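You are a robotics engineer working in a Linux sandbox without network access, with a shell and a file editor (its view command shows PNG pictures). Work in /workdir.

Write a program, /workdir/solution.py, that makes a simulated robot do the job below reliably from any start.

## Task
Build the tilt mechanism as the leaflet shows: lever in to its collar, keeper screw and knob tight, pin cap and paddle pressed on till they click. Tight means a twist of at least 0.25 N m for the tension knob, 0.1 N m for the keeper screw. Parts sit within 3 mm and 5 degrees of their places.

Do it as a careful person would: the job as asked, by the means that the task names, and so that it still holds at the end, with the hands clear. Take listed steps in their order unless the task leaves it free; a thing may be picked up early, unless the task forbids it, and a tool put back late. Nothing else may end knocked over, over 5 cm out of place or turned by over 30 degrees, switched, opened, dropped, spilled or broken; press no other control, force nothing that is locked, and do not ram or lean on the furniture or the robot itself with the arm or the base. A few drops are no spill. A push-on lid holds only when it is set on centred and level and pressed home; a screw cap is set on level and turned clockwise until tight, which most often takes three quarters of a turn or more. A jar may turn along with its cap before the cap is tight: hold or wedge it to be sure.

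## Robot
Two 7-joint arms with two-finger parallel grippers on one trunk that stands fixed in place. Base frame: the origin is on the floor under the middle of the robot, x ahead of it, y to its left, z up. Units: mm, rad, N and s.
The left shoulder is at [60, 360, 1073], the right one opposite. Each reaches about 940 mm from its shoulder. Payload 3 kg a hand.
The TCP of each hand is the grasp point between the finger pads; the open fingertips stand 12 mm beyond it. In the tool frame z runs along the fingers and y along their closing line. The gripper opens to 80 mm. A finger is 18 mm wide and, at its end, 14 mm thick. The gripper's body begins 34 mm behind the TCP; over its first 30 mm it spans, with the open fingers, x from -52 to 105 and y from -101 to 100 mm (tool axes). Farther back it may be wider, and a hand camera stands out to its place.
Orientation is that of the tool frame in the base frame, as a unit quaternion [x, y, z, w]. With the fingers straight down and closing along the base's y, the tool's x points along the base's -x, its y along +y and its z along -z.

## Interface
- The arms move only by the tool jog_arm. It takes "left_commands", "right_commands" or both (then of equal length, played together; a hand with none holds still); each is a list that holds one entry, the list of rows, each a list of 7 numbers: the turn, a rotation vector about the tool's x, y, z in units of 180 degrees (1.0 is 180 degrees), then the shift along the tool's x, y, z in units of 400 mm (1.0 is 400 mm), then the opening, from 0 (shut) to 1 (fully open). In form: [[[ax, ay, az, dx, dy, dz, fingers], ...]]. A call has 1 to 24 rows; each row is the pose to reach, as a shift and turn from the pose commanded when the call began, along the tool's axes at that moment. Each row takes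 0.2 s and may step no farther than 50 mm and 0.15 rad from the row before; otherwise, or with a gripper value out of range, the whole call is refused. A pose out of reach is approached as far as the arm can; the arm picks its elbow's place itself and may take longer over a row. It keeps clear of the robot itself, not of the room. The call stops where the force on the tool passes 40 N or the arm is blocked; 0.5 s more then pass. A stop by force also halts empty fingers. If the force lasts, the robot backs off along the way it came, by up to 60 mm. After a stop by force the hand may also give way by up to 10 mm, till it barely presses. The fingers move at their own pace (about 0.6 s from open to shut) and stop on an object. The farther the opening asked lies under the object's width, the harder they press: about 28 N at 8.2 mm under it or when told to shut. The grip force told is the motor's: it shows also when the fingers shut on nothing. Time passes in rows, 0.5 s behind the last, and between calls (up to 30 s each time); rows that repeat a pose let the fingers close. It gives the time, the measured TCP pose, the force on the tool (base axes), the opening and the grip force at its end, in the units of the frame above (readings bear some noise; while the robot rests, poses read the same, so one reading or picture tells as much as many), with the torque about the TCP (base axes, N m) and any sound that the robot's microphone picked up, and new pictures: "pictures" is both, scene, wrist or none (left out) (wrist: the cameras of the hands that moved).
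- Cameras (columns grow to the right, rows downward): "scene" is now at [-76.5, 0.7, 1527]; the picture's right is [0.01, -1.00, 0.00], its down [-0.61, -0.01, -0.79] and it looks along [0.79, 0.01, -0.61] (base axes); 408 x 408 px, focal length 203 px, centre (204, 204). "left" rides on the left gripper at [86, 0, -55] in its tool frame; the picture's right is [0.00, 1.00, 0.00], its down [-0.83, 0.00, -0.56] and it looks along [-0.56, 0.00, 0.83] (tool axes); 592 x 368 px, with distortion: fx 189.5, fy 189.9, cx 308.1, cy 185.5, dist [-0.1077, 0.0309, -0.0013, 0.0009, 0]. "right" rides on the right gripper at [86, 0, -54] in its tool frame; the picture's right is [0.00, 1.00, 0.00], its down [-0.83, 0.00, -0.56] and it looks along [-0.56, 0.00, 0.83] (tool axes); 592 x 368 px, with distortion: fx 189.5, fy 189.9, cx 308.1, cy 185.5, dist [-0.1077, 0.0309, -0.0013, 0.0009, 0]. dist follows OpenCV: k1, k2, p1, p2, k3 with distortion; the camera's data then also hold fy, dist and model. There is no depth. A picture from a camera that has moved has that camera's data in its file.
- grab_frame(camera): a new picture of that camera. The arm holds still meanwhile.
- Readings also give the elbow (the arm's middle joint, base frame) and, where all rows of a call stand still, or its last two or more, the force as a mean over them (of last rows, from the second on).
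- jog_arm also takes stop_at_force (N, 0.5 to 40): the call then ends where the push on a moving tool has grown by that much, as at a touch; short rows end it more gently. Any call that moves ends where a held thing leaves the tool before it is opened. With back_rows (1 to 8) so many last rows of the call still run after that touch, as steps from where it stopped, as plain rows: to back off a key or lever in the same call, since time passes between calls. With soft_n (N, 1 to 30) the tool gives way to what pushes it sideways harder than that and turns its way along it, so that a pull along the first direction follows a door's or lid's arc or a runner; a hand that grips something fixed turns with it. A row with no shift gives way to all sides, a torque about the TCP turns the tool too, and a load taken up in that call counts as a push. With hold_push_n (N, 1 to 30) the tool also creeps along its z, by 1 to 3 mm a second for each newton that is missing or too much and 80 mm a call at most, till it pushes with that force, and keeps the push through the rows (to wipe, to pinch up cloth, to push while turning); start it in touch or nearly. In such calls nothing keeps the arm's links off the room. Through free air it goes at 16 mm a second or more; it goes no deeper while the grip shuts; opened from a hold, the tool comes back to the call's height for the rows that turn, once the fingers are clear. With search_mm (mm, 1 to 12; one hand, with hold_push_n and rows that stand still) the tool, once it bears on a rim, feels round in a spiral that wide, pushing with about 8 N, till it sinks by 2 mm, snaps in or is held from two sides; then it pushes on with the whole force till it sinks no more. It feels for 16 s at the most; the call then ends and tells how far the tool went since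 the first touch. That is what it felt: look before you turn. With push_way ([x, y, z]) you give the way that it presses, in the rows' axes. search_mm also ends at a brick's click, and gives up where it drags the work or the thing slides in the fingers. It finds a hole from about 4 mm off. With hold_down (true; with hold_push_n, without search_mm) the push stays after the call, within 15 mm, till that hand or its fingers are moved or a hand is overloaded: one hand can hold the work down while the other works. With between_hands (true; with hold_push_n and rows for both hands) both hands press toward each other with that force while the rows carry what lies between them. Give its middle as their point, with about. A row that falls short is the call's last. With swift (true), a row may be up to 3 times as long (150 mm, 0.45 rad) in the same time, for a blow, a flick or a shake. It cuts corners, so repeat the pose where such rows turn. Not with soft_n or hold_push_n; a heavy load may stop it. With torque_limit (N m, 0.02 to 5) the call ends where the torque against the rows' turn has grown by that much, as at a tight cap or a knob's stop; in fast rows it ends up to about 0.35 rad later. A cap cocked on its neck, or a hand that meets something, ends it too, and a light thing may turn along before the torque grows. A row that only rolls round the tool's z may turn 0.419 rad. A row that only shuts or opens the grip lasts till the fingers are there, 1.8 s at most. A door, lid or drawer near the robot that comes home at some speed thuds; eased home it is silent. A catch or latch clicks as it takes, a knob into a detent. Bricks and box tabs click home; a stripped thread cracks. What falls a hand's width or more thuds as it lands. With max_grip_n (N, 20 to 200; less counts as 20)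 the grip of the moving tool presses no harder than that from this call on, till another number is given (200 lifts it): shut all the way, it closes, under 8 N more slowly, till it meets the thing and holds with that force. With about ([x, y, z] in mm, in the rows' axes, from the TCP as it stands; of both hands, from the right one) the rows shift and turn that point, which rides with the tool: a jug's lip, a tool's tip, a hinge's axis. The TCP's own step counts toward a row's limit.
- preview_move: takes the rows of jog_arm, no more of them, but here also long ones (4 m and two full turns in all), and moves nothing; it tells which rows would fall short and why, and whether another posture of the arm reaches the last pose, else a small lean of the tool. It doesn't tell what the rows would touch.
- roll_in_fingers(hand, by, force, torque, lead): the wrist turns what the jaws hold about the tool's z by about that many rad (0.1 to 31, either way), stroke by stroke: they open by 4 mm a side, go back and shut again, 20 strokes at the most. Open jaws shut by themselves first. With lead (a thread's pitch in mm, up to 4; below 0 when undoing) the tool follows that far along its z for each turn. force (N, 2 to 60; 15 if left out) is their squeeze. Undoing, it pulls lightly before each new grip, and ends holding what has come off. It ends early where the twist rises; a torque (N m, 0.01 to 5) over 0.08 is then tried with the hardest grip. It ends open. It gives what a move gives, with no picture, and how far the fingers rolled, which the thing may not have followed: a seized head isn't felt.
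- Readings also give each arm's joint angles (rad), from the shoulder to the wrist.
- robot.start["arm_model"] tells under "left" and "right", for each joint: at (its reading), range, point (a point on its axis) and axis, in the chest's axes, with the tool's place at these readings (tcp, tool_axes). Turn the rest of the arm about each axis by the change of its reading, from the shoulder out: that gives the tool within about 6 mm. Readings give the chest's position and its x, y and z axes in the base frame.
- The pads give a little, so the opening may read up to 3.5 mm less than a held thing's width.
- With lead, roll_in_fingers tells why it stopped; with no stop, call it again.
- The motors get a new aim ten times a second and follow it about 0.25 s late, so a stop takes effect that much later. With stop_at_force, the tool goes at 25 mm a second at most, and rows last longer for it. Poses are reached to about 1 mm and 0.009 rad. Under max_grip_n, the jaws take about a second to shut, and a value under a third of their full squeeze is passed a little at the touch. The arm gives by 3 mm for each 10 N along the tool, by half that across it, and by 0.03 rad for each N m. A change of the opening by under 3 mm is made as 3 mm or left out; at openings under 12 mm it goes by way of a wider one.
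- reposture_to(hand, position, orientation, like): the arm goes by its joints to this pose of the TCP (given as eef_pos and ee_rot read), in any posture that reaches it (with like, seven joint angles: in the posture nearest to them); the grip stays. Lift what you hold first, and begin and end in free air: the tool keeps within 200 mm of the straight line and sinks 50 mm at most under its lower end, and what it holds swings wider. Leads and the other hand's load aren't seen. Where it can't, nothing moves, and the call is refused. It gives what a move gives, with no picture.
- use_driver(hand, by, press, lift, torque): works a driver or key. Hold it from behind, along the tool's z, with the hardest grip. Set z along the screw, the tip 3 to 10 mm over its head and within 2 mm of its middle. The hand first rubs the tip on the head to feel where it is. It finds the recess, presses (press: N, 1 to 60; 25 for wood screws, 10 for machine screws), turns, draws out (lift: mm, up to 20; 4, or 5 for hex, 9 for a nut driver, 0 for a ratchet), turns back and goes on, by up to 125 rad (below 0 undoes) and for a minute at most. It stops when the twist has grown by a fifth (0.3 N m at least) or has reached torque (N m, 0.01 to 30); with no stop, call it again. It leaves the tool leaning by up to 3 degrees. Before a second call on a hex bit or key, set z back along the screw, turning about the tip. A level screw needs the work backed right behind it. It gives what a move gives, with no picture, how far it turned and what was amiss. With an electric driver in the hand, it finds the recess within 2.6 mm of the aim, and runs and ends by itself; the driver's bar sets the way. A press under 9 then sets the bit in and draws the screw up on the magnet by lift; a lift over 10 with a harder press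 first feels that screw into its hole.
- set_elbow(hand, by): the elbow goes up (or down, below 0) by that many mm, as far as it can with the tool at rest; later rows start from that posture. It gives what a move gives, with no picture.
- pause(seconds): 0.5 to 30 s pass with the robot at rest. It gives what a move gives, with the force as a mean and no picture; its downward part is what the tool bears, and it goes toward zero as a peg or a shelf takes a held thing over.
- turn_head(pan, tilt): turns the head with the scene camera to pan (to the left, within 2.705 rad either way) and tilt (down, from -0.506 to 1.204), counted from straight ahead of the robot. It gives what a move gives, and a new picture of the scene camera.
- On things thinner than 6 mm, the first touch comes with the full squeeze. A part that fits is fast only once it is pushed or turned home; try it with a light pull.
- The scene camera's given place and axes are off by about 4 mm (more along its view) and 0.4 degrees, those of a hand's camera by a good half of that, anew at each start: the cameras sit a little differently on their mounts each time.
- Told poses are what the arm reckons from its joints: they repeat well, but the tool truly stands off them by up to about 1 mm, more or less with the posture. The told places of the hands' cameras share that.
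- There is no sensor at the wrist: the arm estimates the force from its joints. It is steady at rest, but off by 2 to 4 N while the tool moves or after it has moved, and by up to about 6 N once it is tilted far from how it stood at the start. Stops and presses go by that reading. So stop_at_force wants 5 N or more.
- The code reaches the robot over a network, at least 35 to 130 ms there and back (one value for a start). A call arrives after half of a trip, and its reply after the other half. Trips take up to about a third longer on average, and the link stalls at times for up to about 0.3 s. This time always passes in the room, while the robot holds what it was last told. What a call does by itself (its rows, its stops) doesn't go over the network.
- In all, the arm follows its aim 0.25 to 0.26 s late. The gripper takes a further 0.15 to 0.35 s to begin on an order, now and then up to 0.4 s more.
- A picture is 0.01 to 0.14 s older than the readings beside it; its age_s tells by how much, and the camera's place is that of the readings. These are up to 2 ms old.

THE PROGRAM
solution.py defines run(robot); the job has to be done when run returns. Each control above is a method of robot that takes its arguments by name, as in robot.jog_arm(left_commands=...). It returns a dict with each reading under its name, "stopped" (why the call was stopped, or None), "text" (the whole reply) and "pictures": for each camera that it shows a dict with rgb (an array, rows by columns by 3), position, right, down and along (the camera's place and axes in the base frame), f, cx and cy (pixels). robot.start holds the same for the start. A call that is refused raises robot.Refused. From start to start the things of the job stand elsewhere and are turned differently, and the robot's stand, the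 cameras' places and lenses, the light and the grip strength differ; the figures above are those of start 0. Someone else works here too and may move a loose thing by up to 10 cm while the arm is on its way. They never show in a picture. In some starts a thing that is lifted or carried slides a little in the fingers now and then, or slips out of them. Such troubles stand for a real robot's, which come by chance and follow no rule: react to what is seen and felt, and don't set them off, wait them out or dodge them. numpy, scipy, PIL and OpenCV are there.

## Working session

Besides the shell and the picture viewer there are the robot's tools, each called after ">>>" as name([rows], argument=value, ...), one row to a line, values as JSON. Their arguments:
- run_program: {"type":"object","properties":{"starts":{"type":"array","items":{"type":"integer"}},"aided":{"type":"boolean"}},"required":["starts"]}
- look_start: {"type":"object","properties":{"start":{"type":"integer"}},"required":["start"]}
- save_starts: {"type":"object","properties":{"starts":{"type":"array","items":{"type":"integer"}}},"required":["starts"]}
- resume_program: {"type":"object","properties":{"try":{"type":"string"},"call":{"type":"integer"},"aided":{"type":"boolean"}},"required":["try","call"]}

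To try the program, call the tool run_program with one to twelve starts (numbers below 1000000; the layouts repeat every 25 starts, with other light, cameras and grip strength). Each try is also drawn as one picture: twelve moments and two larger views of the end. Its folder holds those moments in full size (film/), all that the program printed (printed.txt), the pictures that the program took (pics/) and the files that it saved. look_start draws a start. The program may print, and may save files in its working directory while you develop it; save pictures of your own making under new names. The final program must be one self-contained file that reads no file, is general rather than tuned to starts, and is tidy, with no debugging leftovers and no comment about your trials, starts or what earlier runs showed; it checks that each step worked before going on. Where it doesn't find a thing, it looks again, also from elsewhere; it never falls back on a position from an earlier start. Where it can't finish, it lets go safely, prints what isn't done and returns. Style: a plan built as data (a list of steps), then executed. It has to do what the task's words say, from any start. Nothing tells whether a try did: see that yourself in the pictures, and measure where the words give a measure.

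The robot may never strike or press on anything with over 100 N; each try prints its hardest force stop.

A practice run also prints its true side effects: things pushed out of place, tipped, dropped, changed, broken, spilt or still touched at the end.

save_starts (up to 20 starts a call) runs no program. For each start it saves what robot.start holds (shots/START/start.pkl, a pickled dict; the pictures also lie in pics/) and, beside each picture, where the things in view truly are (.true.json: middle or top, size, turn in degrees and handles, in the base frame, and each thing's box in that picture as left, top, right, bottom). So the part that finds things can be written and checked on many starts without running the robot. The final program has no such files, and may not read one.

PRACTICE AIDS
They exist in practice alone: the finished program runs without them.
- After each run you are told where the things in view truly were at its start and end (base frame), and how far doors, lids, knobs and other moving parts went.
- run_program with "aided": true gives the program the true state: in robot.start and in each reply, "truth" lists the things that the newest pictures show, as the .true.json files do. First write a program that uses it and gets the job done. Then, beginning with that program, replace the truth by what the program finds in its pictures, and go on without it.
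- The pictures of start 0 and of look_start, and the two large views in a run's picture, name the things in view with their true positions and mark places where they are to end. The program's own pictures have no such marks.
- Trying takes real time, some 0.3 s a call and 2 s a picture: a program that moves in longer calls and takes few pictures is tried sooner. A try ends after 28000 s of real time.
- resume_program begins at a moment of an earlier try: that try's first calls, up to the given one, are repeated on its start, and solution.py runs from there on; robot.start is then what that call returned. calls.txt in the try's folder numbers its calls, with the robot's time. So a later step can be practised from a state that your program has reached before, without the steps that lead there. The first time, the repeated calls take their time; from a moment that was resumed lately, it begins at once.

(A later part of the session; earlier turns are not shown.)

```bash
cd /workdir; cat src/a_geometry.py src/b_models.py src/b_parts.py
```

```text
"""Builds the chair tilt mechanism of the leaflet with two arms and their hand cameras.

Every part has a small solid model. The models are found in the pictures by their edges, they tell the
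planner where a hand has room, and they give each part's seat on the plate. The job itself is the list
PLAN at the end of this file. Lengths are in mm, angles in degrees unless named otherwise; poses are 4 x 4.
"""
import copy
import itertools
import re
from dataclasses import dataclass, field, replace

import cv2
import numpy as np
from scipy.spatial import cKDTree
from scipy.spatial.transform import Rotation


class Trouble(Exception):
    """Something did not go as planned; the step may be tried again."""


# ---------------------------------------------------------------- poses

X, Y, Z = np.eye(3)


def norm(v):
    return np.linalg.norm(v, axis=-1)


def unit(v):
    v = np.asarray(v, float)
    return v / np.maximum(norm(v), 1e-9)[..., None]


def shift(*v):
    pose = np.eye(4)
    pose[:3, 3] = np.ravel(v)
    return pose


def turn(axis, degrees):
    pose = np.eye(4)
    pose[:3, :3] = cv2.Rodrigues(unit(axis) * np.radians(degrees))[0]
    return pose


def twist(v):
    """The pose that shifts by v[:3] and turns by the rotation vector v[3:]."""
    return shift(v[:3]) @ turn(v[3:], norm(v[3:]))


def rigid(rotation, origin):
    """A pose from a rotation matrix that may have been rounded."""
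    pose = shift(origin)
    pose[:3, :3] = Rotation.from_matrix(rotation).as_matrix()
    return pose


def inv(pose):
    out = np.eye(4)
    out[:3, :3] = pose[:3, :3].T
    out[:3, 3] = -pose[:3, 3] @ pose[:3, :3]
    return out


def apply(pose, points):
    return np.asarray(points, float) @ pose[:3, :3].T + pose[:3, 3]


def rotvec(pose):
    return Rotation.from_matrix(pose[..., :3, :3]).as_rotvec(degrees=True)


def apart(a, b):
    """How far two poses differ; a degree counts as 1 mm."""
    return max(norm(a[:3, 3] - b[:3, 3]), norm(rotvec(inv(a) @ b)))


def heading(pose):
    return np.degrees(np.arctan2(pose[1, 0], pose[0, 0]))


def angle(a, b):
    return np.degrees(np.arccos(np.clip((unit(a) * unit(b)).sum(-1), -1, 1)))


def swing(a, b):
    """The least turn that takes direction a to direction b."""
    axis = np.cross(a, b)
    return turn(axis if norm(axis) > 1e-9 else frame(a)[:3, 0], angle(a, b))


def frame(z, origin=(0, 0, 0)):
    """A pose whose z axis is the given direction and whose y axis is level."""
    z = unit(z)
    y = unit(np.cross(Z, z)) if abs(z[2]) < 0.9999 else Y
    pose = shift(origin)
    pose[:3, :3] = np.column_stack([np.cross(y, z), y, z])
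    return pose


def about(pose, point, rotation):
    return shift(point) @ rotation @ shift(-np.asarray(point)) @ pose


def blend(a, b, share):
    v = rotvec(inv(a) @ b)
    pose = a @ turn(v, norm(v) * share)
    pose[:3, 3] = a[:3, 3] + share * (b[:3, 3] - a[:3, 3])
    return pose


DOWN = turn(Y, 180)


# ---------------------------------------------------------------- solid models

class Shape:
    """A union of convex solids, with the edges that a camera can see and a cloud of surface points."""

    def __init__(self, step=3.0):
        self.step = step
        self.solids, self.rods = [], []
        self.points = self.tangents = self.cloud = self.corners = np.zeros((0, 3))

    @property
    def middle(self):
        return (self.corners.min(0) + self.corners.max(0)) / 2

    @property
    def size(self):
        return np.ptp(self.corners, axis=0)

    def between(self, low, high):
        return self.cloud[(self.cloud[:, 2] >= low) & (self.cloud[:, 2] <= high)]

    def _edge(self, points, tangents):
        self.points = np.vstack([self.points, points])
        self.tangents = np.vstack([self.tangents, np.broadcast_to(tangents, np.shape(points))])
        return self

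    def line(self, a, b):
        a, b = np.array(a, float), np.array(b, float)
        n = int(norm(b - a) / self.step + 0.4)
        return self._edge(a + (b - a) * ((np.arange(n) + 0.5) / max(n, 1))[:, None], unit(b - a))

    def loop(self, corners):
        for i in range(len(corners)):
            self.line(corners[i - 1], corners[i])
        return self

    def ring(self, centre, axis, radius):
        u, v = frame(axis)[:3, :2].T
        n = max(12, int(2 * np.pi * radius / self.step) // 4 * 4)
        t = np.arange(n)[:, None] * 2 * np.pi / n
        return self._edge(centre + radius * (u * np.cos(t) + v * np.sin(t)), v * np.cos(t) - u * np.sin(t))

    def _solid(self, low, high, normals):
        """Adds the convex solid between two matching outlines."""
        corners = np.vstack([low, high])
        self.solids.append((normals, (corners @ normals.T).max(0)))
        self.corners = np.vstack([self.corners, corners])
        spans = lambda a, b, gap: np.linspace(a, b, int(np.max(norm(b - a)) / gap) + 2)
        rims = [np.vstack([spans(c[i - 1], c[i], 4)[1:] for i in range(len(c))]) for c in (low, high)]
        if len(rims[0]) != len(rims[1]):
            rims = [low, high]
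        caps = [spans(r[::2], r.mean(0) + 0 * r[::2], 8).reshape(-1, 3) for r in rims]
        walls = [spans(low, high, 4).reshape(-1, 3), spans(rims[0][::2], rims[1][::2], 8).reshape(-1, 3)]
        cloud = np.vstack([self.cloud, *rims, *walls, *caps])
        self.cloud = cloud[np.sort(np.unique(np.round(cloud / 3), axis=0, return_index=True)[1])]

    def prism(self, outline, low, high, axes=(0, 1, 2), edges=True):
        basis = np.eye(3)[list(axes)]
        a, b = (np.c_[np.array(outline, float), np.full(len(outline), h)] @ basis for h in (low, high))
        sides = unit(np.cross(np.roll(a, -1, 0) - a, basis[2]))
        sides *= np.sign(((a - a.mean(0)) * sides).sum(1))[:, None]
        self._solid(a, b, np.vstack([sides, basis[2], -basis[2]]))
        if edges:
            self.loop(a).loop(b)
            for p, q in zip(a, b):
                self.line(p, q)
        return self

    def box(self, x, y, z, edges=True):
        return self.prism([(x[0], y[0]), (x[1], y[0]), (x[1], y[1]), (x[0], y[1])], *z, edges=edges)

    def rod(self, low, high, radius, top=None, at=(0, 0), rims=(True, True), edges=True):
        """A cylinder or cone along z."""
        top = radius if top is None else top
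        a, b = np.array([*at, low], float), np.array([*at, high], float)
        t = np.arange(16)[:, None] * np.pi / 8
        out = X * np.cos(t) + Y * np.sin(t)
        sides = unit(np.c_[out[:, :2], np.full(16, (radius - top) / (high - low))])
        self._solid(a + out * radius, b + out * top, np.vstack([sides, Z, -Z]))
        if edges:
            self.rods.append((a, b, radius, top))
            for wanted, centre, r in zip(rims, (a, b), (radius, top)):
                if wanted:
                    self.ring(centre, Z, r)
        return self

    def turned(self, *profile):
        """A solid of revolution about z through the given (height, radius) pairs."""
        profile = [(profile[0][0], 0), *profile, (profile[-1][0], 0)]
        for before, (z0, r0), (z1, r1), after in zip(profile, profile[1:], profile[2:], profile[3:]):
            if z1 > z0:
                self.rod(z0, z1, r0, r1, rims=(before[0] == z0 and before[1] < r0, after[0] == z1 and after[1] < r1))
        return self

    def edges(self, eye):
        """The edge points and their tangents that are seen from eye."""
        points, tangents = [self.points], [self.tangents]
        for a, b, r0, r1 in self.rods:
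            n = int((b[2] - a[2]) / self.step + 0.4)
            toward = (eye - a) * (1, 1, 0)
            c = min(r0 / max(norm(toward), 1e-6), 1)
            share = ((np.arange(n) + 0.5) / max(n, 1))[:, None]
            for side in (1, -1):
                out = unit(toward) * c + side * np.cross(Z, unit(toward)) * np.sqrt(1 - c * c)
                points.append(a + (b - a) * share + out * (r0 + (r1 - r0) * share))
                tangents.append(np.tile(unit(b - a + out * (r1 - r0)), (n, 1)))
        points, tangents = np.vstack(points), np.vstack(tangents)
        seen = ~self.hides(points, eye, -0.2)
        return points[seen], tangents[seen]

    def hides(self, points, eye, grow):
        """Which points have a part of the shape between them and the eye."""
        def crosses(normals, offsets, points):
            rate = normals @ (eye - points).T
            t = ((offsets + grow)[:, None] - normals @ points.T) / np.where(np.abs(rate) < 1e-9, 1e-9, rate)
            return np.where(rate <= -1e-9, t, 0).max(0, initial=0) < np.where(rate > -1e-9, t, 1).min(0, initial=1)

        if not self.solids:
            return np.zeros(len(points), bool)
        hidden = crosses(np.vstack([np.eye(3), -np.eye(3)]), np.r_[self.corners.max(0), -self.corners.min(0)], points)
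        if hidden.any():
            hidden[hidden] = np.any([crosses(*solid, points[hidden]) for solid in self.solids], 0)
        return hidden

    def distance(self, points):
        """A lower bound of each point's distance from the shape, negative inside."""
        return np.min([(normals @ points.T - offsets[:, None]).max(0) for normals, offsets in self.solids], 0)


def plate_shape():
    """x runs toward the stud, y to the side of the pin's head, z up from the foot."""
    s = Shape(4).box((-125, 125), (-88, 88), (0, 18)).box((-112.5, 112.5), (-58.4, 45.1), (18, 20.8), edges=False)
    half = [(83.7, 45.1), (83.7, 80.3), (112.5, 80.3), (112.5, -80.3), (83.7, -80.3), (83.7, -58.4)]
    s.loop([(x, y, 20.5) for x, y in half + [(-x, y) for x, y in half[::-1]]])
    for side in (1, -1):
        s.prism([(-98.2, 20.5), (39.7, 20.5), (39.7, 32), (21.7, 65), (-62.5, 65), (-98.2, 28)],
                *sorted((30.2 * side, 33 * side)), axes=(0, 2, 1))
        for y in (30.2 * side, 33 * side):
            s.ring((PIVOT[0], y, PIVOT[1]), Y, 4.6).ring((LEVER_HOLE[0], y, LEVER_HOLE[1]), Y, 4.3)
        s.ring((98.4, 67.2 * side, 23), Z, 6.6).ring((-98.4, 67.2 * side, 23), Z, 6.6)
    s.rod(20.5, 31.3, 3.1, at=(PEG, 0)).rod(20.5, 82, 3.8, at=(STUD, 0))
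    for y in ((-57.6, -54.2), (-36.8, -33.3)):
        s.box((-87.3, -63.4), y, (55.7, 58))
    return s.box((-87.3, -63.4), (-57.6, -33.3), (20.5, 55.7)).ring((*SCREW_HOLE, 55.7), Z, 2.7)


def housing_shape():
    s = Shape(3).box((-75, 8.4), (-28.8, 28.8), (0, 50.7)).box((8.4, 74.8), (-24.4, 24.4), (0, 3.6))
    s.rod(50.7, 77.2, 19.5, at=(SOCKET, 0)).ring((SOCKET, 0, 77.2), Z, 15.2).ring((51.2, 0, 5.5), Z, 10.3)
    for y in (-28.8, 28.8):
        s.ring((-9.4, y, 22.3), Y, 4.3).ring((-61.5, y, 31), Y, 4.3)
    return s


def keeper_shape():
    s = Shape(2).box((-26.2, -0.9), (-7.6, 7.6), (18, 40.3)).box((-0.9, 25.9), (-7.6, 7.6), (18, 20.5))
    s.box((-26.2, -18.5), (-7.6, 7.6), (0, 18)).box((-9.2, -0.9), (-7.6, 7.6), (0, 18))
    return s.ring((15.9, 0, 20.5), Z, 3)


def paddle_shape():
    outline = [(-9, 24), (9, 24), (21.3, 41), (21.3, 70.5), (15, 77), (-15, 77), (-21.3, 70.5), (-21.3, 41)]
    return Shape(3).prism(outline, -7.7, 7.7, axes=(1, 2, 0)).rod(0, 24, 7.5)


def gripper_shape(opening):
    """In the tool's frame; all but the fingers is drawn a little too large."""
    s = Shape().prism([(-21, -32), (21, -32), (34, -72), (34, -122), (-34, -122), (-34, -72)], -106, 106, (0, 2, 1), False)
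    for side in (1, -1):
        y = lambda d: side * (opening / 2 + d)
        s.box((-9.2, 9.2), sorted((y(0), y(14))), (-5, 12.4), False)
        s.prism([(y(8), -5), (y(14), -5), (y(26), -24), (y(26), -34), (y(10), -34)], -10.5, 10.5, (1, 2, 0), False)
    s.box((-55, -25), (-27, 27), (-86, -34), False).box((20, 78), (-83, -20), (-150, -103), False)
    s.prism([(73, -56), (93, -42), (117, -66), (100, -86), (30, -104), (30, -83)], -22, 22, (0, 2, 1), False)
    return s.rod(-290, -100, 50, edges=False)


def board_shape():
    """The parts board with its cradles and its label; z is 0 on its top."""
    s = Shape(10).loop([(-175, -450, 0), (175, -450, 0), (175, 450, 0), (-175, 450, 0)])
    for x, half, places, top in ((-134, 10, (295, 340), 15), (-139, 10, (-110, -265), 15),
                                 (-78, 21, (-155,), 30), (-78, 31, (-243, -310), 30)):
        for y in places:
            s.box((x - half, x + half), (y - 6, y + 6), (0, top), False)
    s.box((-155, -125), (-395, -365), (0, 16), False).rod(0, 7, 10, at=(-5, 325), edges=False)
    return s.box((-174, -154), (314, 444), (-2, -1), False)


def surroundings_shape():
    """The room that the leaflet and the cloth take up behind the board."""
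    s = Shape().prism([(190, -9), (400, -9), (400, 300), (365, 300)], -230, 230, (0, 2, 1), False)
    return s.box((60, 300), (480, 700), (-9, 80), False)


def pad_marks(opening):
    """The edges between the dark pads and the fingers, as the hand's own camera sees them."""
    s = Shape(1.5)
    for side in (1, -1):
        inner, outer = side * (opening / 2 + 2), side * (opening / 2 + 9)
        s.line((9.6, inner, 8), (9.6, outer, 8)).line((9.6, outer, 7), (9.6, outer, -4.8))
        s.line((8.6, outer, -5.85), (-8.6, outer, -5.85)).line((-9.6, outer - side, -5.85), (-9.6, inner + side, -5.85))
    return s


# Places on the plate and in the housing.
PEG, STUD, SOCKET = -20.3, 65.4, -35.5
PIVOT, LEVER_HOLE, SCREW_HOLE = (5.8, 43), (-46.2, 52), (-75.3, -45.5)

# Round parts have their z along their axis and their origin at the end that goes in first.
SHAPES = {
    "board": board_shape(),
    "surroundings": surroundings_shape(),
    "plate": plate_shape(),
    "stop": Shape(2).rod(0, 14, 11).ring((0, 0, 14), Z, 4.3),
    "housing": housing_shape(),
    "pin": Shape(2).turned((0, 2.3), (4, 3.9), (78, 3.9), (78, 7.9), (91.5, 7.9)),
    "cap": Shape(1.5).turned((0, 8.4), (15.2, 8.4), (16.7, 7)),
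    "spring": Shape(2.5).rod(0, 39.2, 17).ring((0, 0, 39.2), Z, 13.1),
    "sleeve": Shape(3).rod(0, 37, 23).ring((0, 0, 37), Z, 18.5),
    "washer": Shape(2).rod(0, 4.8, 17.1).ring((0, 0, 4.8), Z, 5.3),
    "knob": Shape(3).turned((0, 16), (4, 16), (4, 24.3), (9, 26.7), (37, 26.7), (42, 24.3)),
    "lever": Shape(3).turned((0, 2.4), (5, 3.8), (74, 3.8), (74, 8.7), (77.3, 8.7), (77.3, 3.8), (220, 3.8)),
    "keeper": keeper_shape(),
    "screw": Shape(1).turned((0, 2.35), (11.7, 2.35), (11.7, 4.8), (14.5, 4.8), (15.6, 3.7)),
    "paddle": paddle_shape(),
    "gas lift": Shape(4).turned((0, 12), (25, 13.9), (85, 13.9), (85, 24.4), (200, 24.4)),
    "screwdriver": Shape(3).turned((0, 1.2), (4, 2.3), (103.5, 2.3), (103.5, 10.3), (107.5, 12.7), (126.5, 12.5), (152, 16),
                                   (195.5, 16.8), (204, 10)).ring((0, 0, 126.5), Z, 12.6).ring((0, 0, 191.5), Z, 16.8),
}

SEATS = {
    "stop": shift(PEG, 0, 21),
    "housing": shift(14.8, 0, 21),
    "pin": frame(Y, (PIVOT[0], -45, PIVOT[1])),
    "cap": frame(-Y, (PIVOT[0], -33.3, PIVOT[1])),
    "spring": shift(STUD, 0, 25),
    "sleeve": shift(STUD, 0, 25),
    "washer": shift(STUD, 0, 65),
    "knob": shift(STUD, 0, 70),
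    "lever": frame(-Y, (LEVER_HOLE[0], 41, LEVER_HOLE[1])),
    "keeper": shift(SCREW_HOLE[0] + 15.9, SCREW_HOLE[1], 37.7) @ turn(Z, 180),
    "screw": shift(*SCREW_HOLE, 46.5),
    "paddle": frame(-Y, (LEVER_HOLE[0], -157.3, LEVER_HOLE[1])),
    "gas lift": shift(14.8 + SOCKET, 0, 72),
}

BOARD, TABLE = 749.0, 740.0
WORK = shift(-70, 55, 0) @ turn(Z, -10)  # the place on the board where both hands reach all round the plate


# ---------------------------------------------------------------- the parts: how they look, lie, are held and go in

@dataclass(eq=False)
class Grip:
    pose: np.ndarray  # the tool in the part's frame
    width: float
    cost: float = 0
    rough: bool = False  # good only for moving the part to a better place
    doubt: float = 0  # how much narrower than width the part may turn out between the fingers


@dataclass
class Part:
    hand: str
    paints: list  # colours, each with the range of z that has it
    rests: list  # how it may lie: the slope of its z and its spin about it; the proper way comes first
    spin: float  # it is the same when turned about its z by this much
    grips: list
    way: list = ()  # the shifts from its seat through which it goes in
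    home: float = 3  # how far short of the way's last point it may stop
    cradle: np.ndarray = None  # where the board keeps it
    squeeze: float = 0  # the opening asked to hold it

    @property
    def turns(self):
        return [turn(Z, degrees) for degrees in np.arange(0, 360, self.spin)]


def grips(z, width, pitches, spins=(0,), at=(0, 0), x=0, back=0, cost=0, **kind):
    """Grips across a part at the height z, the first pitch and spin being the best. Pitch 0 is from its top."""
    return [Grip(shift(*at, z) @ turn(Z, spin) @ turn(Y, pitch) @ DOWN @ shift(x, 0, -back), width,
                 cost + 0.7 * i + 0.1 * j, **kind) for i, pitch in enumerate(pitches) for j, spin in enumerate(spins)]


def straight(start, end=0):
    return [(0, 0, start), (0, 0, end)]


def lowest(name, pose):
    return apply(pose, SHAPES[name].corners)[:, 2].min()


def grounded(name, pose, height):
    return shift(0, 0, height - lowest(name, pose)) @ pose


def resting(name, slope, spin):
    """The pose of a part that lies on a floor at the origin."""
    pose = turn(Y, 90 - slope) @ turn(Z, spin)
    return grounded(name, shift(-apply(pose, SHAPES[name].middle)) @ pose, 0)


UPRIGHT, LYING, INVERTED = (90, 0), (0, 0), (-90, 0)
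DARK, GREY = [("dark", 0, 999)], [("grey", 0, 999)]
TUMBLED = (45, -45, 60, -60, 90, -90, 135, -135)
SCOOPS = [Grip(shift(0, 0, 9) @ turn(Y, 76) @ turn(Z, spin) @ DOWN @ shift(x, 0, -9.6), 15, 2 + abs(x) / 4 + np.sin(np.radians(spin)) ** 2,
               rough=True, doubt=11) for spin in range(0, 360, 15) for x in (0, 4, -4, 7, -7)]

# In the order in which they are looked for: what is easy to tell comes first.
PARTS = {
    "plate": Part("left", [("dark", 19, 21)], [UPRIGHT], 360,
                  grips(55, 66, (0, -12, 12, -24, 24), (0, 180), at=(-5, 0))),
    "gas lift": Part("right", [("grey", 0, 85), ("dark", 85, 200)], [LYING], 7.5,
                     grips(128, 49, (90, -90)), straight(36), 8, cradle=frame(-Y, (-78, -140, 28))),
    "housing": Part("left", DARK, [UPRIGHT, (0, 90), (0, -90)], 360,
                    grips(66, 39, (0,), (90, 270, 75, 105, 255, 285), at=(SOCKET, 0))
                    + grips(68, 39, (-15, -28, 15), (90, 270), at=(SOCKET, 0), cost=1)
                    + grips(68, 39, (0, -15, -28), (45, 135, 225, 315, 0, 180), at=(SOCKET, 0), cost=2, rough=True)
                    + grips(69, 39, TUMBLED[:4], (90, 270), at=(SOCKET, 0), cost=4), straight(68)),
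    "screwdriver": Part("right", [("red", 104, 126), ("dark", 126, 192)], [(2.3, 0)], 7.5,
                        grips(149, 33, (-107, -100), back=5)),
    "paddle": Part("right", DARK, [LYING], 180,
                   grips(12, 15, (90, 75), (0, 5, -5, 7, -7), back=9)
                   + grips(55, 42.6, (90, -90, 75, -75), back=8, cost=2, rough=True), straight(30), 12),
    "lever": Part("right", DARK, [LYING], 7.5, grips(118, 7.6, (90, 75), back=6.5) + grips(118, 7.6, (90, -90), back=9.5, cost=2),
                  straight(86), 2, cradle=frame(-Y, (-139, -80, 14))),
    "pin": Part("left", GREY, [(3, 0)], 15, grips(85, 15.8, (-50, -60, -70), x=-5.7, back=8.7)
                + grips(50, 7.8, (-90, 90), back=8, cost=2, rough=True), straight(90), 4, cradle=frame(Y, (-134, 275.3, 14))),
    "washer": Part("left", GREY, [UPRIGHT], 15, grips(11, 34.2, (0,)) + grips(13.4, 34.2, (0,), cost=2), straight(24), 6,
                   cradle=shift(-5, 325, 7)),
    "stop": Part("left", [("red", 0, 99)], [UPRIGHT, LYING], 7.5,
                 grips(15, 22, (0,)) + grips(16.3, 22, (-15, -28, 15), cost=1, rough=True)
                 + grips(7, 22, (60, -60, 90), back=7, cost=3, rough=True), straight(50), 8, squeeze=19.5),
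    "cap": Part("right", [("orange", 0, 99)], [UPRIGHT, LYING], 15,
                grips(17, 16.8, (-28,)) + grips(16.5, 16.8, (0, -15, 15), cost=1, rough=True)
                + grips(11, 16.8, (-75, -60), back=9, cost=3) + grips(9, 16.8, (60, 90), back=9, cost=4, rough=True), straight(22), 6),
    "keeper": Part("right", GREY, [UPRIGHT, (0, 90), (0, -90)], 360,
                   grips(38, 25.3, (-10, -20, -30), (-90,), at=(-13.5, 0)) + grips(38, 25.3, (10, 20), (90,), at=(-13.5, 0), cost=2)
                   + grips(36, 15.2, (0, -20, 20), (0, 180), at=(-13.5, 0), cost=2, rough=True)
                   + grips(33, 25.3, (-60, 60, -90, 90), (-90, 90), at=(-13.5, 0), back=9, cost=4, rough=True),
                   [(0, 1.5, 26), (0, 1.5, 9), (0, 0, 6), (0, 0, 0)], 4.5),
    "sleeve": Part("left", GREY, [UPRIGHT, LYING], 15,
                   grips(36, 46, (0, -15, -28, 15)) + grips(26, 46, TUMBLED, back=6, cost=3), straight(64), 8),
    "spring": Part("left", GREY, [UPRIGHT, LYING], 15,
                   grips(36, 34, (0, -15, -28, 15)) + grips(28, 34, TUMBLED, back=4, cost=3), straight(64), 2.5),
    "knob": Part("left", DARK, [UPRIGHT, LYING], 15,
                 grips(32, 52.5, (0,), doubt=2) + grips(34, 52.5, (-15, -28, 15), cost=1, rough=True, doubt=2)
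                 + grips(28, 52.5, TUMBLED, back=7, cost=3, rough=True, doubt=2), straight(20, 10), 2.5),
    "screw": Part("right", [("speck", 0, 99)], [(14, 0), INVERTED], 15,
                  grips(13.4, 9.6, (76,), x=5.5, back=8.3) + SCOOPS
                  + [grip for x in (0, 5, -5) for grip in grips(5, 4.7, (155, 180, 205), x=x, back=6.5, cost=2 + abs(x), rough=True)],
                  straight(17, 7.5), 2),
}
```

```bash
cd /workdir; cat src/c_camera.py src/c_camera2.py
```

```text
# ---------------------------------------------------------------- pictures and edge fitting

def camera_pose(picture):
    return rigid(np.column_stack([picture["right"], picture["down"], picture["along"]]), picture["position"])


class Shot:
    """One picture of a hand's camera, with where it was taken from."""

    def __init__(self, picture, hand):
        self.rgb = np.asarray(picture["rgb"], np.float32)
        self.smooth = cv2.GaussianBlur(self.rgb, (0, 0), 0.6)
        self.focal = np.array([picture["f"], picture["fy"]])
        self.centre = np.array([picture["cx"], picture["cy"]])
        self.dist = np.array(picture["dist"], float)
        self.told, self.hand, self.tool, self.opening = camera_pose(picture), hand, hand.pose, hand.opening
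        self.blockers = [(hand.shape(), hand.pose)]

    @property
    def camera(self):
        return self.told @ twist(self.hand.mount)

    def _distort(self, x, y):
        k1, k2, p1, p2, k3 = self.dist
        r2 = np.minimum(x * x + y * y, 5)
        k = 1 + r2 * (k1 + r2 * (k2 + r2 * k3))
        return np.stack([x * k + 2 * p1 * x * y + p2 * (r2 + 2 * x * x), y * k + p1 * (r2 + 2 * y * y) + 2 * p2 * x * y], -1)

    def project(self, points):
        c = apply(inv(self.camera), points)
        depth = np.maximum(c[..., 2], 1e-3)
        return self._distort(c[..., 0] / depth, c[..., 1] / depth) * self.focal + self.centre

    def rays(self, pixels):
        goal = (np.asarray(pixels, float) - self.centre) / self.focal
        xy = goal.copy()
        for _ in range(12):
            xy += goal - self._distort(xy[..., 0], xy[..., 1])
        return unit(np.concatenate([xy, np.ones_like(xy[..., :1])], -1) @ self.camera[:3, :3].T)

    def sees(self, points, blockers=(), margin=1.2):
        """Which points lie inside the picture and behind none of the blockers."""
        u, v = self.project(points).T
        seen = (u > 4) & (v > 4) & (u < self.rgb.shape[1] - 5) & (v < self.rgb.shape[0] - 5)
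        eye = self.camera[:3, 3]
        for shape, pose in [*self.blockers, *blockers]:
            if seen.any():
                back = inv(pose)
                solids = shape if shape is not self.blockers[0][0] else shape.front
                seen[seen] = ~solids.hides(apply(back, points[seen]), apply(back, eye), margin)
        return seen

    def sample(self, image, pixels, method=cv2.INTER_LINEAR):
        grid = np.asarray(pixels, np.float32).reshape(-1, 2)
        rows = -(-len(grid) // 4096)
        padded = np.resize(grid, (rows, min(len(grid), 4096), 2))
        values = cv2.remap(image, padded[..., 0], padded[..., 1], method, borderMode=cv2.BORDER_REPLICATE)
        return values.reshape(-1, *image.shape[2:])[:len(grid)].reshape(*np.shape(pixels)[:-1], *image.shape[2:])

    def outline(self, shape, pose, blockers=(), everything=False):
        """The model's visible edge points, their pixels and the edges' normals in the picture."""
        points, tangents = shape.edges(apply(inv(pose), self.camera[:3, 3]))
        points, tangents = apply(pose, points), tangents @ pose[:3, :3].T
        if not everything:
            seen = self.sees(points, blockers)
            points, tangents = points[seen], tangents[seen]
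        pixels = self.project(points)
        along = unit(self.project(points + 0.1 * tangents) - pixels)
        return points, pixels, along[:, ::-1] * (-1, 1)

    def match(self, shape, pose, reach, blockers=(), everything=False):
        """Looks across each model edge for the picture's edge.

        Returns the points, the pixels that each moves across its edge per mm, the edge's offset and its weight.
        """
        points, pixels, normals = self.outline(shape, pose, blockers, everything)
        if not len(points):
            return points, points, np.zeros(0), np.zeros(0)
        steps = np.arange(-reach - 1, reach + 1.01, 0.5)
        across = pixels[:, None] + normals[:, None] * steps[:, None]
        along = (normals[:, ::-1] * (1, -1))[:, None]
        profile = sum(self.sample(self.smooth, across + k * along, cv2.INTER_CUBIC) for k in (-1, 0, 1)) / 3
        slope, steps = norm(profile[:, 2:] - profile[:, :-2]), steps[1:-1]
        middle = slope[:, 1:-1]
        peaks = (middle > slope[:, :-2]) & (middle >= slope[:, 2:])
        merit = peaks * np.sqrt(middle) * np.exp(-0.85 * (steps[1:-1] / reach) ** 2)
        i, j = np.arange(len(points)), merit.argmax(1) + 1
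        a, b, c = slope[i, j - 1], slope[i, j], slope[i, j + 1]
        offsets = steps[j] + np.clip(0.25 * (a - c) / np.minimum(a - 2 * b + c, -1e-6), -0.5, 0.5)
        gains = np.stack([((self.project(points + 0.1 * axis) - pixels) * normals).sum(1) * 10 for axis in np.eye(3)], 1)
        return points, gains, offsets, np.clip((b - 5) / 20, 0, 1) * peaks.any(1)


def leverage(points, gains, axes):
    """Pixels per mm of shift and per degree of turn about the axes of a pose."""
    turning = np.cross(points - axes[:3, 3], gains) * np.pi / 180
    return np.hstack([gains @ axes[:3, :3], turning @ axes[:3, :3]])


def robust_step(jacobian, offsets, weights, slack, so_far, reach):
    """A least-squares step that disregards outliers and is drawn back by the slack."""
    prior, step = 1 / np.maximum(np.asarray(slack, float), 1e-4) ** 2, np.zeros(len(slack))
    for width in (0.6, 0.4, 0.3, 0.25, 0.25):
        w = weights / (1 + ((offsets - jacobian @ step) / (max(reach, 1.6) * width)) ** 2) ** 2
        step = np.linalg.solve(jacobian.T @ (jacobian * w[:, None]) + np.diag(prior), jacobian.T @ (w * offsets) - prior * so_far)
    return step


@dataclass
class Fit:
    pose: np.ndarray
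    support: float  # the share of the visible edge that the pictures confirm
    count: int


def fit(shape, pose, shots, slack, reaches=(4, 3, 2, 1.5), blockers=(), axes=None):
    """Moves a model onto its edges in the shots. slack: how far it may shift along and turn about the axes."""
    axes = shift(apply(pose, shape.corners.mean(0))) if axes is None else axes
    delta, now = np.zeros(6), pose
    for reach in reaches:
        points, gains, offsets, weights = map(np.concatenate, zip(*(s.match(shape, now, reach, blockers) for s in shots)))
        jacobian = leverage(points, gains, axes @ shift(delta[:3]))
        step = robust_step(jacobian, offsets, weights, slack, delta, reach)
        delta = delta + step
        now = axes @ twist(delta) @ inv(axes) @ pose
    support = (weights * np.exp(-((offsets - jacobian @ step) / 0.7) ** 2)).sum() / max(len(weights), 1)
    return Fit(rigid(now[:3, :3], now[:3, 3]), support, len(weights))


def find_pads(hand, shots):
    """A first value of how the camera sits on its mount, from where the dark pads show."""
    grid = np.arange(-5, 5.1, 0.5)
    trials = np.array([(x, y, z) for z in np.arange(-4.5, 4.6, 1.5) for x in grid for y in grid])
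    merit = np.zeros(len(trials))
    hand.mount = np.zeros(6)
    for shot in shots:
        points, pixels, normals = shot.outline(pad_marks(shot.opening), shot.tool, everything=True)
        middles = np.outer(np.sign(apply(inv(shot.tool), points)[:, 1]), (0, shot.opening / 2 + 4, 0)) + Z
        normals = normals * np.sign(((pixels - shot.project(apply(shot.tool, middles))) * normals).sum(1))[:, None]
        moved = shot.project(points - (trials @ shot.camera[:3, :3].T)[:, None])
        tone = cv2.GaussianBlur(np.log(shot.rgb.mean(2) + 15), (0, 0), 1)
        merit += np.tanh(2 * (shot.sample(tone, moved + normals) - shot.sample(tone, moved - normals))).mean(1)
    hand.mount[:3] = trials[merit.argmax()]


def calibrate(hand, shots, plate=None):
    """Refines the camera's mount from the pads and, if given, from the plate, whose refined pose is returned."""
    slack, delta = np.array([2, 2, 2, 0.25, 0.25, 0.25, 5, 5, 5, 0.05, 0.05, 2]), np.zeros(6)
    for reach in (2.5, 2, 1.5, 1.5):
        blocks = []
        for shot in shots:
            points, gains, offsets, weights = shot.match(pad_marks(shot.opening), shot.tool, reach, everything=True)
            blocks.append((np.c_[-leverage(points, gains, shot.camera), 0 * gains, 0 * gains], offsets, weights * 8 / len(shots)))
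            if plate is not None:
                now = plate @ twist(delta)
                points, gains, offsets, weights = shot.match(SHAPES["plate"], now, reach)
                blocks.append((np.c_[-leverage(points, gains, shot.camera), leverage(points, gains, now)], offsets, weights * 0.3))
        step = robust_step(*map(np.concatenate, zip(*blocks)), slack, np.r_[hand.mount, delta], reach)
        hand.mount, delta = hand.mount + step[:6], delta + step[6:]
    return None if plate is None else plate @ twist(delta)


# ---------------------------------------------------------------- finding things

CELL = 2.5


def ramp(value, low, high):
    return np.clip((value - low) / (high - low), 0, 1)


def cells(low, high):
    return np.stack(np.meshgrid(np.arange(low[0], high[0], CELL), np.arange(low[1], high[1], CELL), indexing="ij"), -1)


def beyond(board, points):
    """How far the points lie outside the board's outline."""
    return (np.abs(apply(inv(board), points)[..., :2]) - (175, 450)).max(-1)


def floor(board, points, margin=0):
    """The height of the board or the table under the points."""
    return np.where(beyond(board, points) < margin, BOARD, TABLE)


class Evidence:
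    """The colours in some shots, leaving out the pixels that known things explain."""

    def __init__(self, shots, board=None, blockers=()):
        self.shots, self.board, self.blockers, self.layers = shots, board, blockers, {}

    def colours(self, shot, colour):
        """For each pixel how much it looks like the colour, measured against the board's wood, and if it counts."""
        height, width = shot.rgb.shape[:2]
        spread = lambda values: cv2.resize(np.float32(values).reshape(height // 4, width // 4), (width, height))
        eye, rays = shot.camera[:3, 3], shot.rays(np.mgrid[1.5:width:4, 1.5:height:4].T.reshape(-1, 2))
        counts = shot.sees(eye + 1000 * rays, self.blockers, 3)
        red, green, blue = np.moveaxis(np.log((shot.smooth + 10) / (shot.hand.wood + 10)), 2, 0)
        if colour == "wood":
            return np.dstack([ramp(red - blue, -0.3, -0.15) * ramp(green, -0.9, -0.6), spread(counts) ** 2])
        behind = eye + rays * (TABLE - eye[2]) / np.minimum(rays[:, 2:], -0.01)
        table = spread((apply(inv(self.board), behind)[:, :2] > (-218, -595)).all(1)) * (blue - red < 0.75)
        behind = eye + rays * (BOARD - eye[2]) / np.minimum(rays[:, 2:], -0.01)
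        bare = np.uint8(np.where(table > 0.5, shot.rgb[..., 2], shot.hand.wood[2]))
        around = np.log((cv2.medianBlur(bare, 17 if colour == "speck" else 125) + 10.0) / (shot.hand.wood[2] + 10))
        on_board = spread(beyond(self.board, behind)) < -3
        grey = ramp(blue - red, 0.05, 0.22) * np.maximum(on_board, ramp(around - blue, 0.1, 0.3))
        plain = ramp(green - red, -0.3, -0.1)
        like = {"grey": np.maximum(grey, ramp(-green, 0.6, 1)) * plain,
                "dark": np.maximum(grey * ramp(-green, 0, 0.3), ramp(-green, 0.5, 0.9)) * plain,
                "speck": np.maximum(grey * on_board, ramp(np.abs(around - blue), 0.05, 0.25)) * ramp(green - red, -0.08, -0.02),
                "red": ramp(red + blue - 2 * green, 0.3, 0.6),
                "orange": ramp(red - blue, 0.25, 0.55) * ramp(green - blue, 0, 0.15)}[colour]
        return np.dstack([like, spread(counts) ** 2 * table])

    def agreement(self, colour, points):
        """How much the shots agree that the points have the colour; near shots count most."""
        if colour not in self.layers:
            self.layers[colour] = [np.float32(self.colours(shot, colour)) for shot in self.shots]
        total = weights = 0
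        for shot, layers in zip(self.shots, self.layers[colour]):
            values = shot.sample(layers, shot.project(points))
            weight = values[..., 1] * (300 / np.maximum(norm(points - shot.camera[:3, 3]), 200)) ** 3
            total, weights = total + weight * values[..., 0], weights + weight
        return np.float32(total / (weights + 0.15))

    def painted(self, name, pose):
        """How well the inside of a part at this pose has the part's colours."""
        shares = []
        for colour, low, high in PARTS[name].paints:
            points = SHAPES[name].between(low, high)
            shares.append(self.agreement(colour, apply(pose, 0.8 * points + 0.2 * points.mean(0))).mean())
        return np.mean(shares)

    def candidates(self, name, rest, ground, count):
        """The likeliest poses of a part that rests in the given way somewhere on the ground."""
        shape = SHAPES[name]
        radius = (norm(apply(rest, shape.corners)[:, :2]).max() // CELL + 4) * CELL
        around = cells((-radius, -radius), (radius + 1, radius + 1))
        headings = np.zeros(1) if PARTS[name].spin < 180 and abs(rest[2, 2]) > 0.99 else np.arange(0, 360, 7.5 if radius > 70 else 20)
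        slices = []
        for colour, low, high in PARTS[name].paints:
            heights = apply(rest, shape.between(low, high))[:, 2]
            for share in (0.03, 0.48, 0.95) if np.ptp(heights) > 12 and abs(rest[2, 2]) > 0.9 else (0.48,):
                height = heights.min() + share * np.ptp(heights)
                points = np.dstack([around, around[..., :1] * 0 + height]).reshape(-1, 3)
                slices.append((self.agreement(colour, ground + height * Z) ** 2, points, low, high))
        scores = np.zeros((len(headings), *ground.shape[:2]), np.float32)
        for score, yaw in zip(scores, headings):
            local = [(apply(inv(turn(Z, yaw) @ rest), points), low, high) for _, points, low, high in slices]
            away = np.array([np.max([shape.distance(p), low - p[:, 2], p[:, 2] - high], 0) for p, low, high in local])
            inside, halo = away < 0.3, (away > 2) & (away < 7)
            for (seen, *_), kernel in zip(slices, inside / inside.sum() - 0.7 * halo / halo.sum()):
                score += cv2.filter2D(seen, -1, np.float32(kernel).reshape(around.shape[:2]), borderType=cv2.BORDER_CONSTANT)
        index = np.indices(scores.shape, sparse=True)
        for _ in range(count):
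            k, i, j = np.unravel_index(scores.argmax(), scores.shape)
            yield shift(ground[i, j]) @ turn(Z, headings[k]) @ rest
            alike = np.abs((headings - headings[k] + 180) % 360 - 180) < 50
            scores[alike[index[0]] & (np.hypot(index[1] - i, index[2] - j) * CELL < max(0.55 * radius, 10))] = -9

    def weigh(self, name, found):
        """Lets a fit's support count the part's colours too."""
        found.support *= ramp(self.painted(name, found.pose), -0.1, 0.6) * ramp(found.count, 0, 30)
        return found

    def examine(self, name, pose):
        """Fits a part near the pose; at the board's edge it may lean."""
        shape, middle = SHAPES[name], apply(pose, SHAPES[name].middle)
        shots = sorted(self.shots, key=lambda s: norm(s.camera[:3, 3] - middle) + 999 * ~s.sees(middle[None], self.blockers)[0])
        outside = beyond(self.board, apply(pose, shape.corners))
        poses, slack = [pose], (4, 4, 0.5, 0.3, 0.3, 8)
        if outside.min() < 2 and outside.max() > -2 and shape.size.max() < 100:
            out = unit([beyond(self.board, middle + axis) - beyond(self.board, middle) for axis in np.eye(3)])
            edge = (middle - out * beyond(self.board, middle)) * (1, 1, 0) + BOARD * Z
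            poses.append(about(grounded(name, pose, BOARD), edge, turn(np.cross(Z, out), 19)))
            slack = (4, 4, 3, 8, 8, 8)
        reaches = (6, 4, 3, 2, 1.5) if shape.size.max() > 30 else (3, 2, 1.5, 1.5)
        fits = [fit(shape, pose, shots[:4], slack, reaches, self.blockers) for pose in poses]
        return self.weigh(name, max(fits, key=lambda f: f.support))

    def search(self, name, centre, radius):
        """The best places of a part within the radius of the centre, best first; a fallen part needs more support."""
        part, (x, y) = PARTS[name], self.board[:2, 3]
        low, high = np.maximum(centre[:2] - radius, (x - 225, y - 580)), np.minimum(centre[:2] + radius, (x + 195, y + 580))
        xy = cells(np.minimum(low, high - 20), np.maximum(high, low + 20))
        ground = np.dstack([xy, floor(self.board, np.dstack([xy, xy[..., :1]]))])
        fits = [] if part.cradle is None else [self.examine(name, self.board @ part.cradle)]
        if not fits or fits[0].support < 0.4:
            for rest in part.rests:
                fallen = rest != part.rests[0] and name != "screw"
                if not fallen or max(found.support for found in fits) < 0.33:
                    poses = self.candidates(name, resting(name, *rest), ground, 12 if name == "screw" else 6)
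                    found = [self.examine(name, pose) for pose in poses]
                    fits += [replace(f, support=f.support * (0.75 if fallen else 1)) for f in found]
        return sorted(fits, key=lambda f: -f.support)


def find_tip(shot, length):
    """The tip of the held screwdriver in the tool's frame, or None: the dark spot in which its shiny shaft ends."""
    tone = shot.smooth.mean(2)
    dark = cv2.GaussianBlur(np.log((cv2.medianBlur(np.uint8(tone), 15) + np.float32(15.5)) / (tone + 15)), (0, 0), 0.6)
    tips = np.array(list(itertools.product(np.arange(-25, 25, 0.25), np.arange(-15, 15, 0.25), [length])))
    at = lambda share, side=0: shot.sample(dark, shot.project(apply(shot.tool, tips * share + side * Y)), cv2.INTER_CUBIC)
    shaft = np.mean([np.minimum(at(share), 0.08) for share in np.arange(0.7, 0.96, 0.03)], 0)
    merit = at(0.99) + shaft - np.maximum(at(1.06), 0) - (at(0.99, 4.5) + at(0.99, -4.5)) / 2
    return tips[merit.argmax()] if merit.max() > 0.17 else None


def find_board(shots):
    xy = cells((450, -750), (1070, 850))
    ground = np.dstack([xy, np.full(xy.shape[:2], BOARD)])
    wood = Evidence(shots).agreement("wood", ground)
    best = cv2.blur(wood, (int(900 / CELL), int(350 / CELL)), borderType=cv2.BORDER_CONSTANT).argmax()
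    pose = shift(ground.reshape(-1, 3)[best])
    return fit(SHAPES["board"], pose, shots, (8, 8, 0, 0, 0, 2), (8, 6, 4, 3, 2, 1.5), axes=pose)
```

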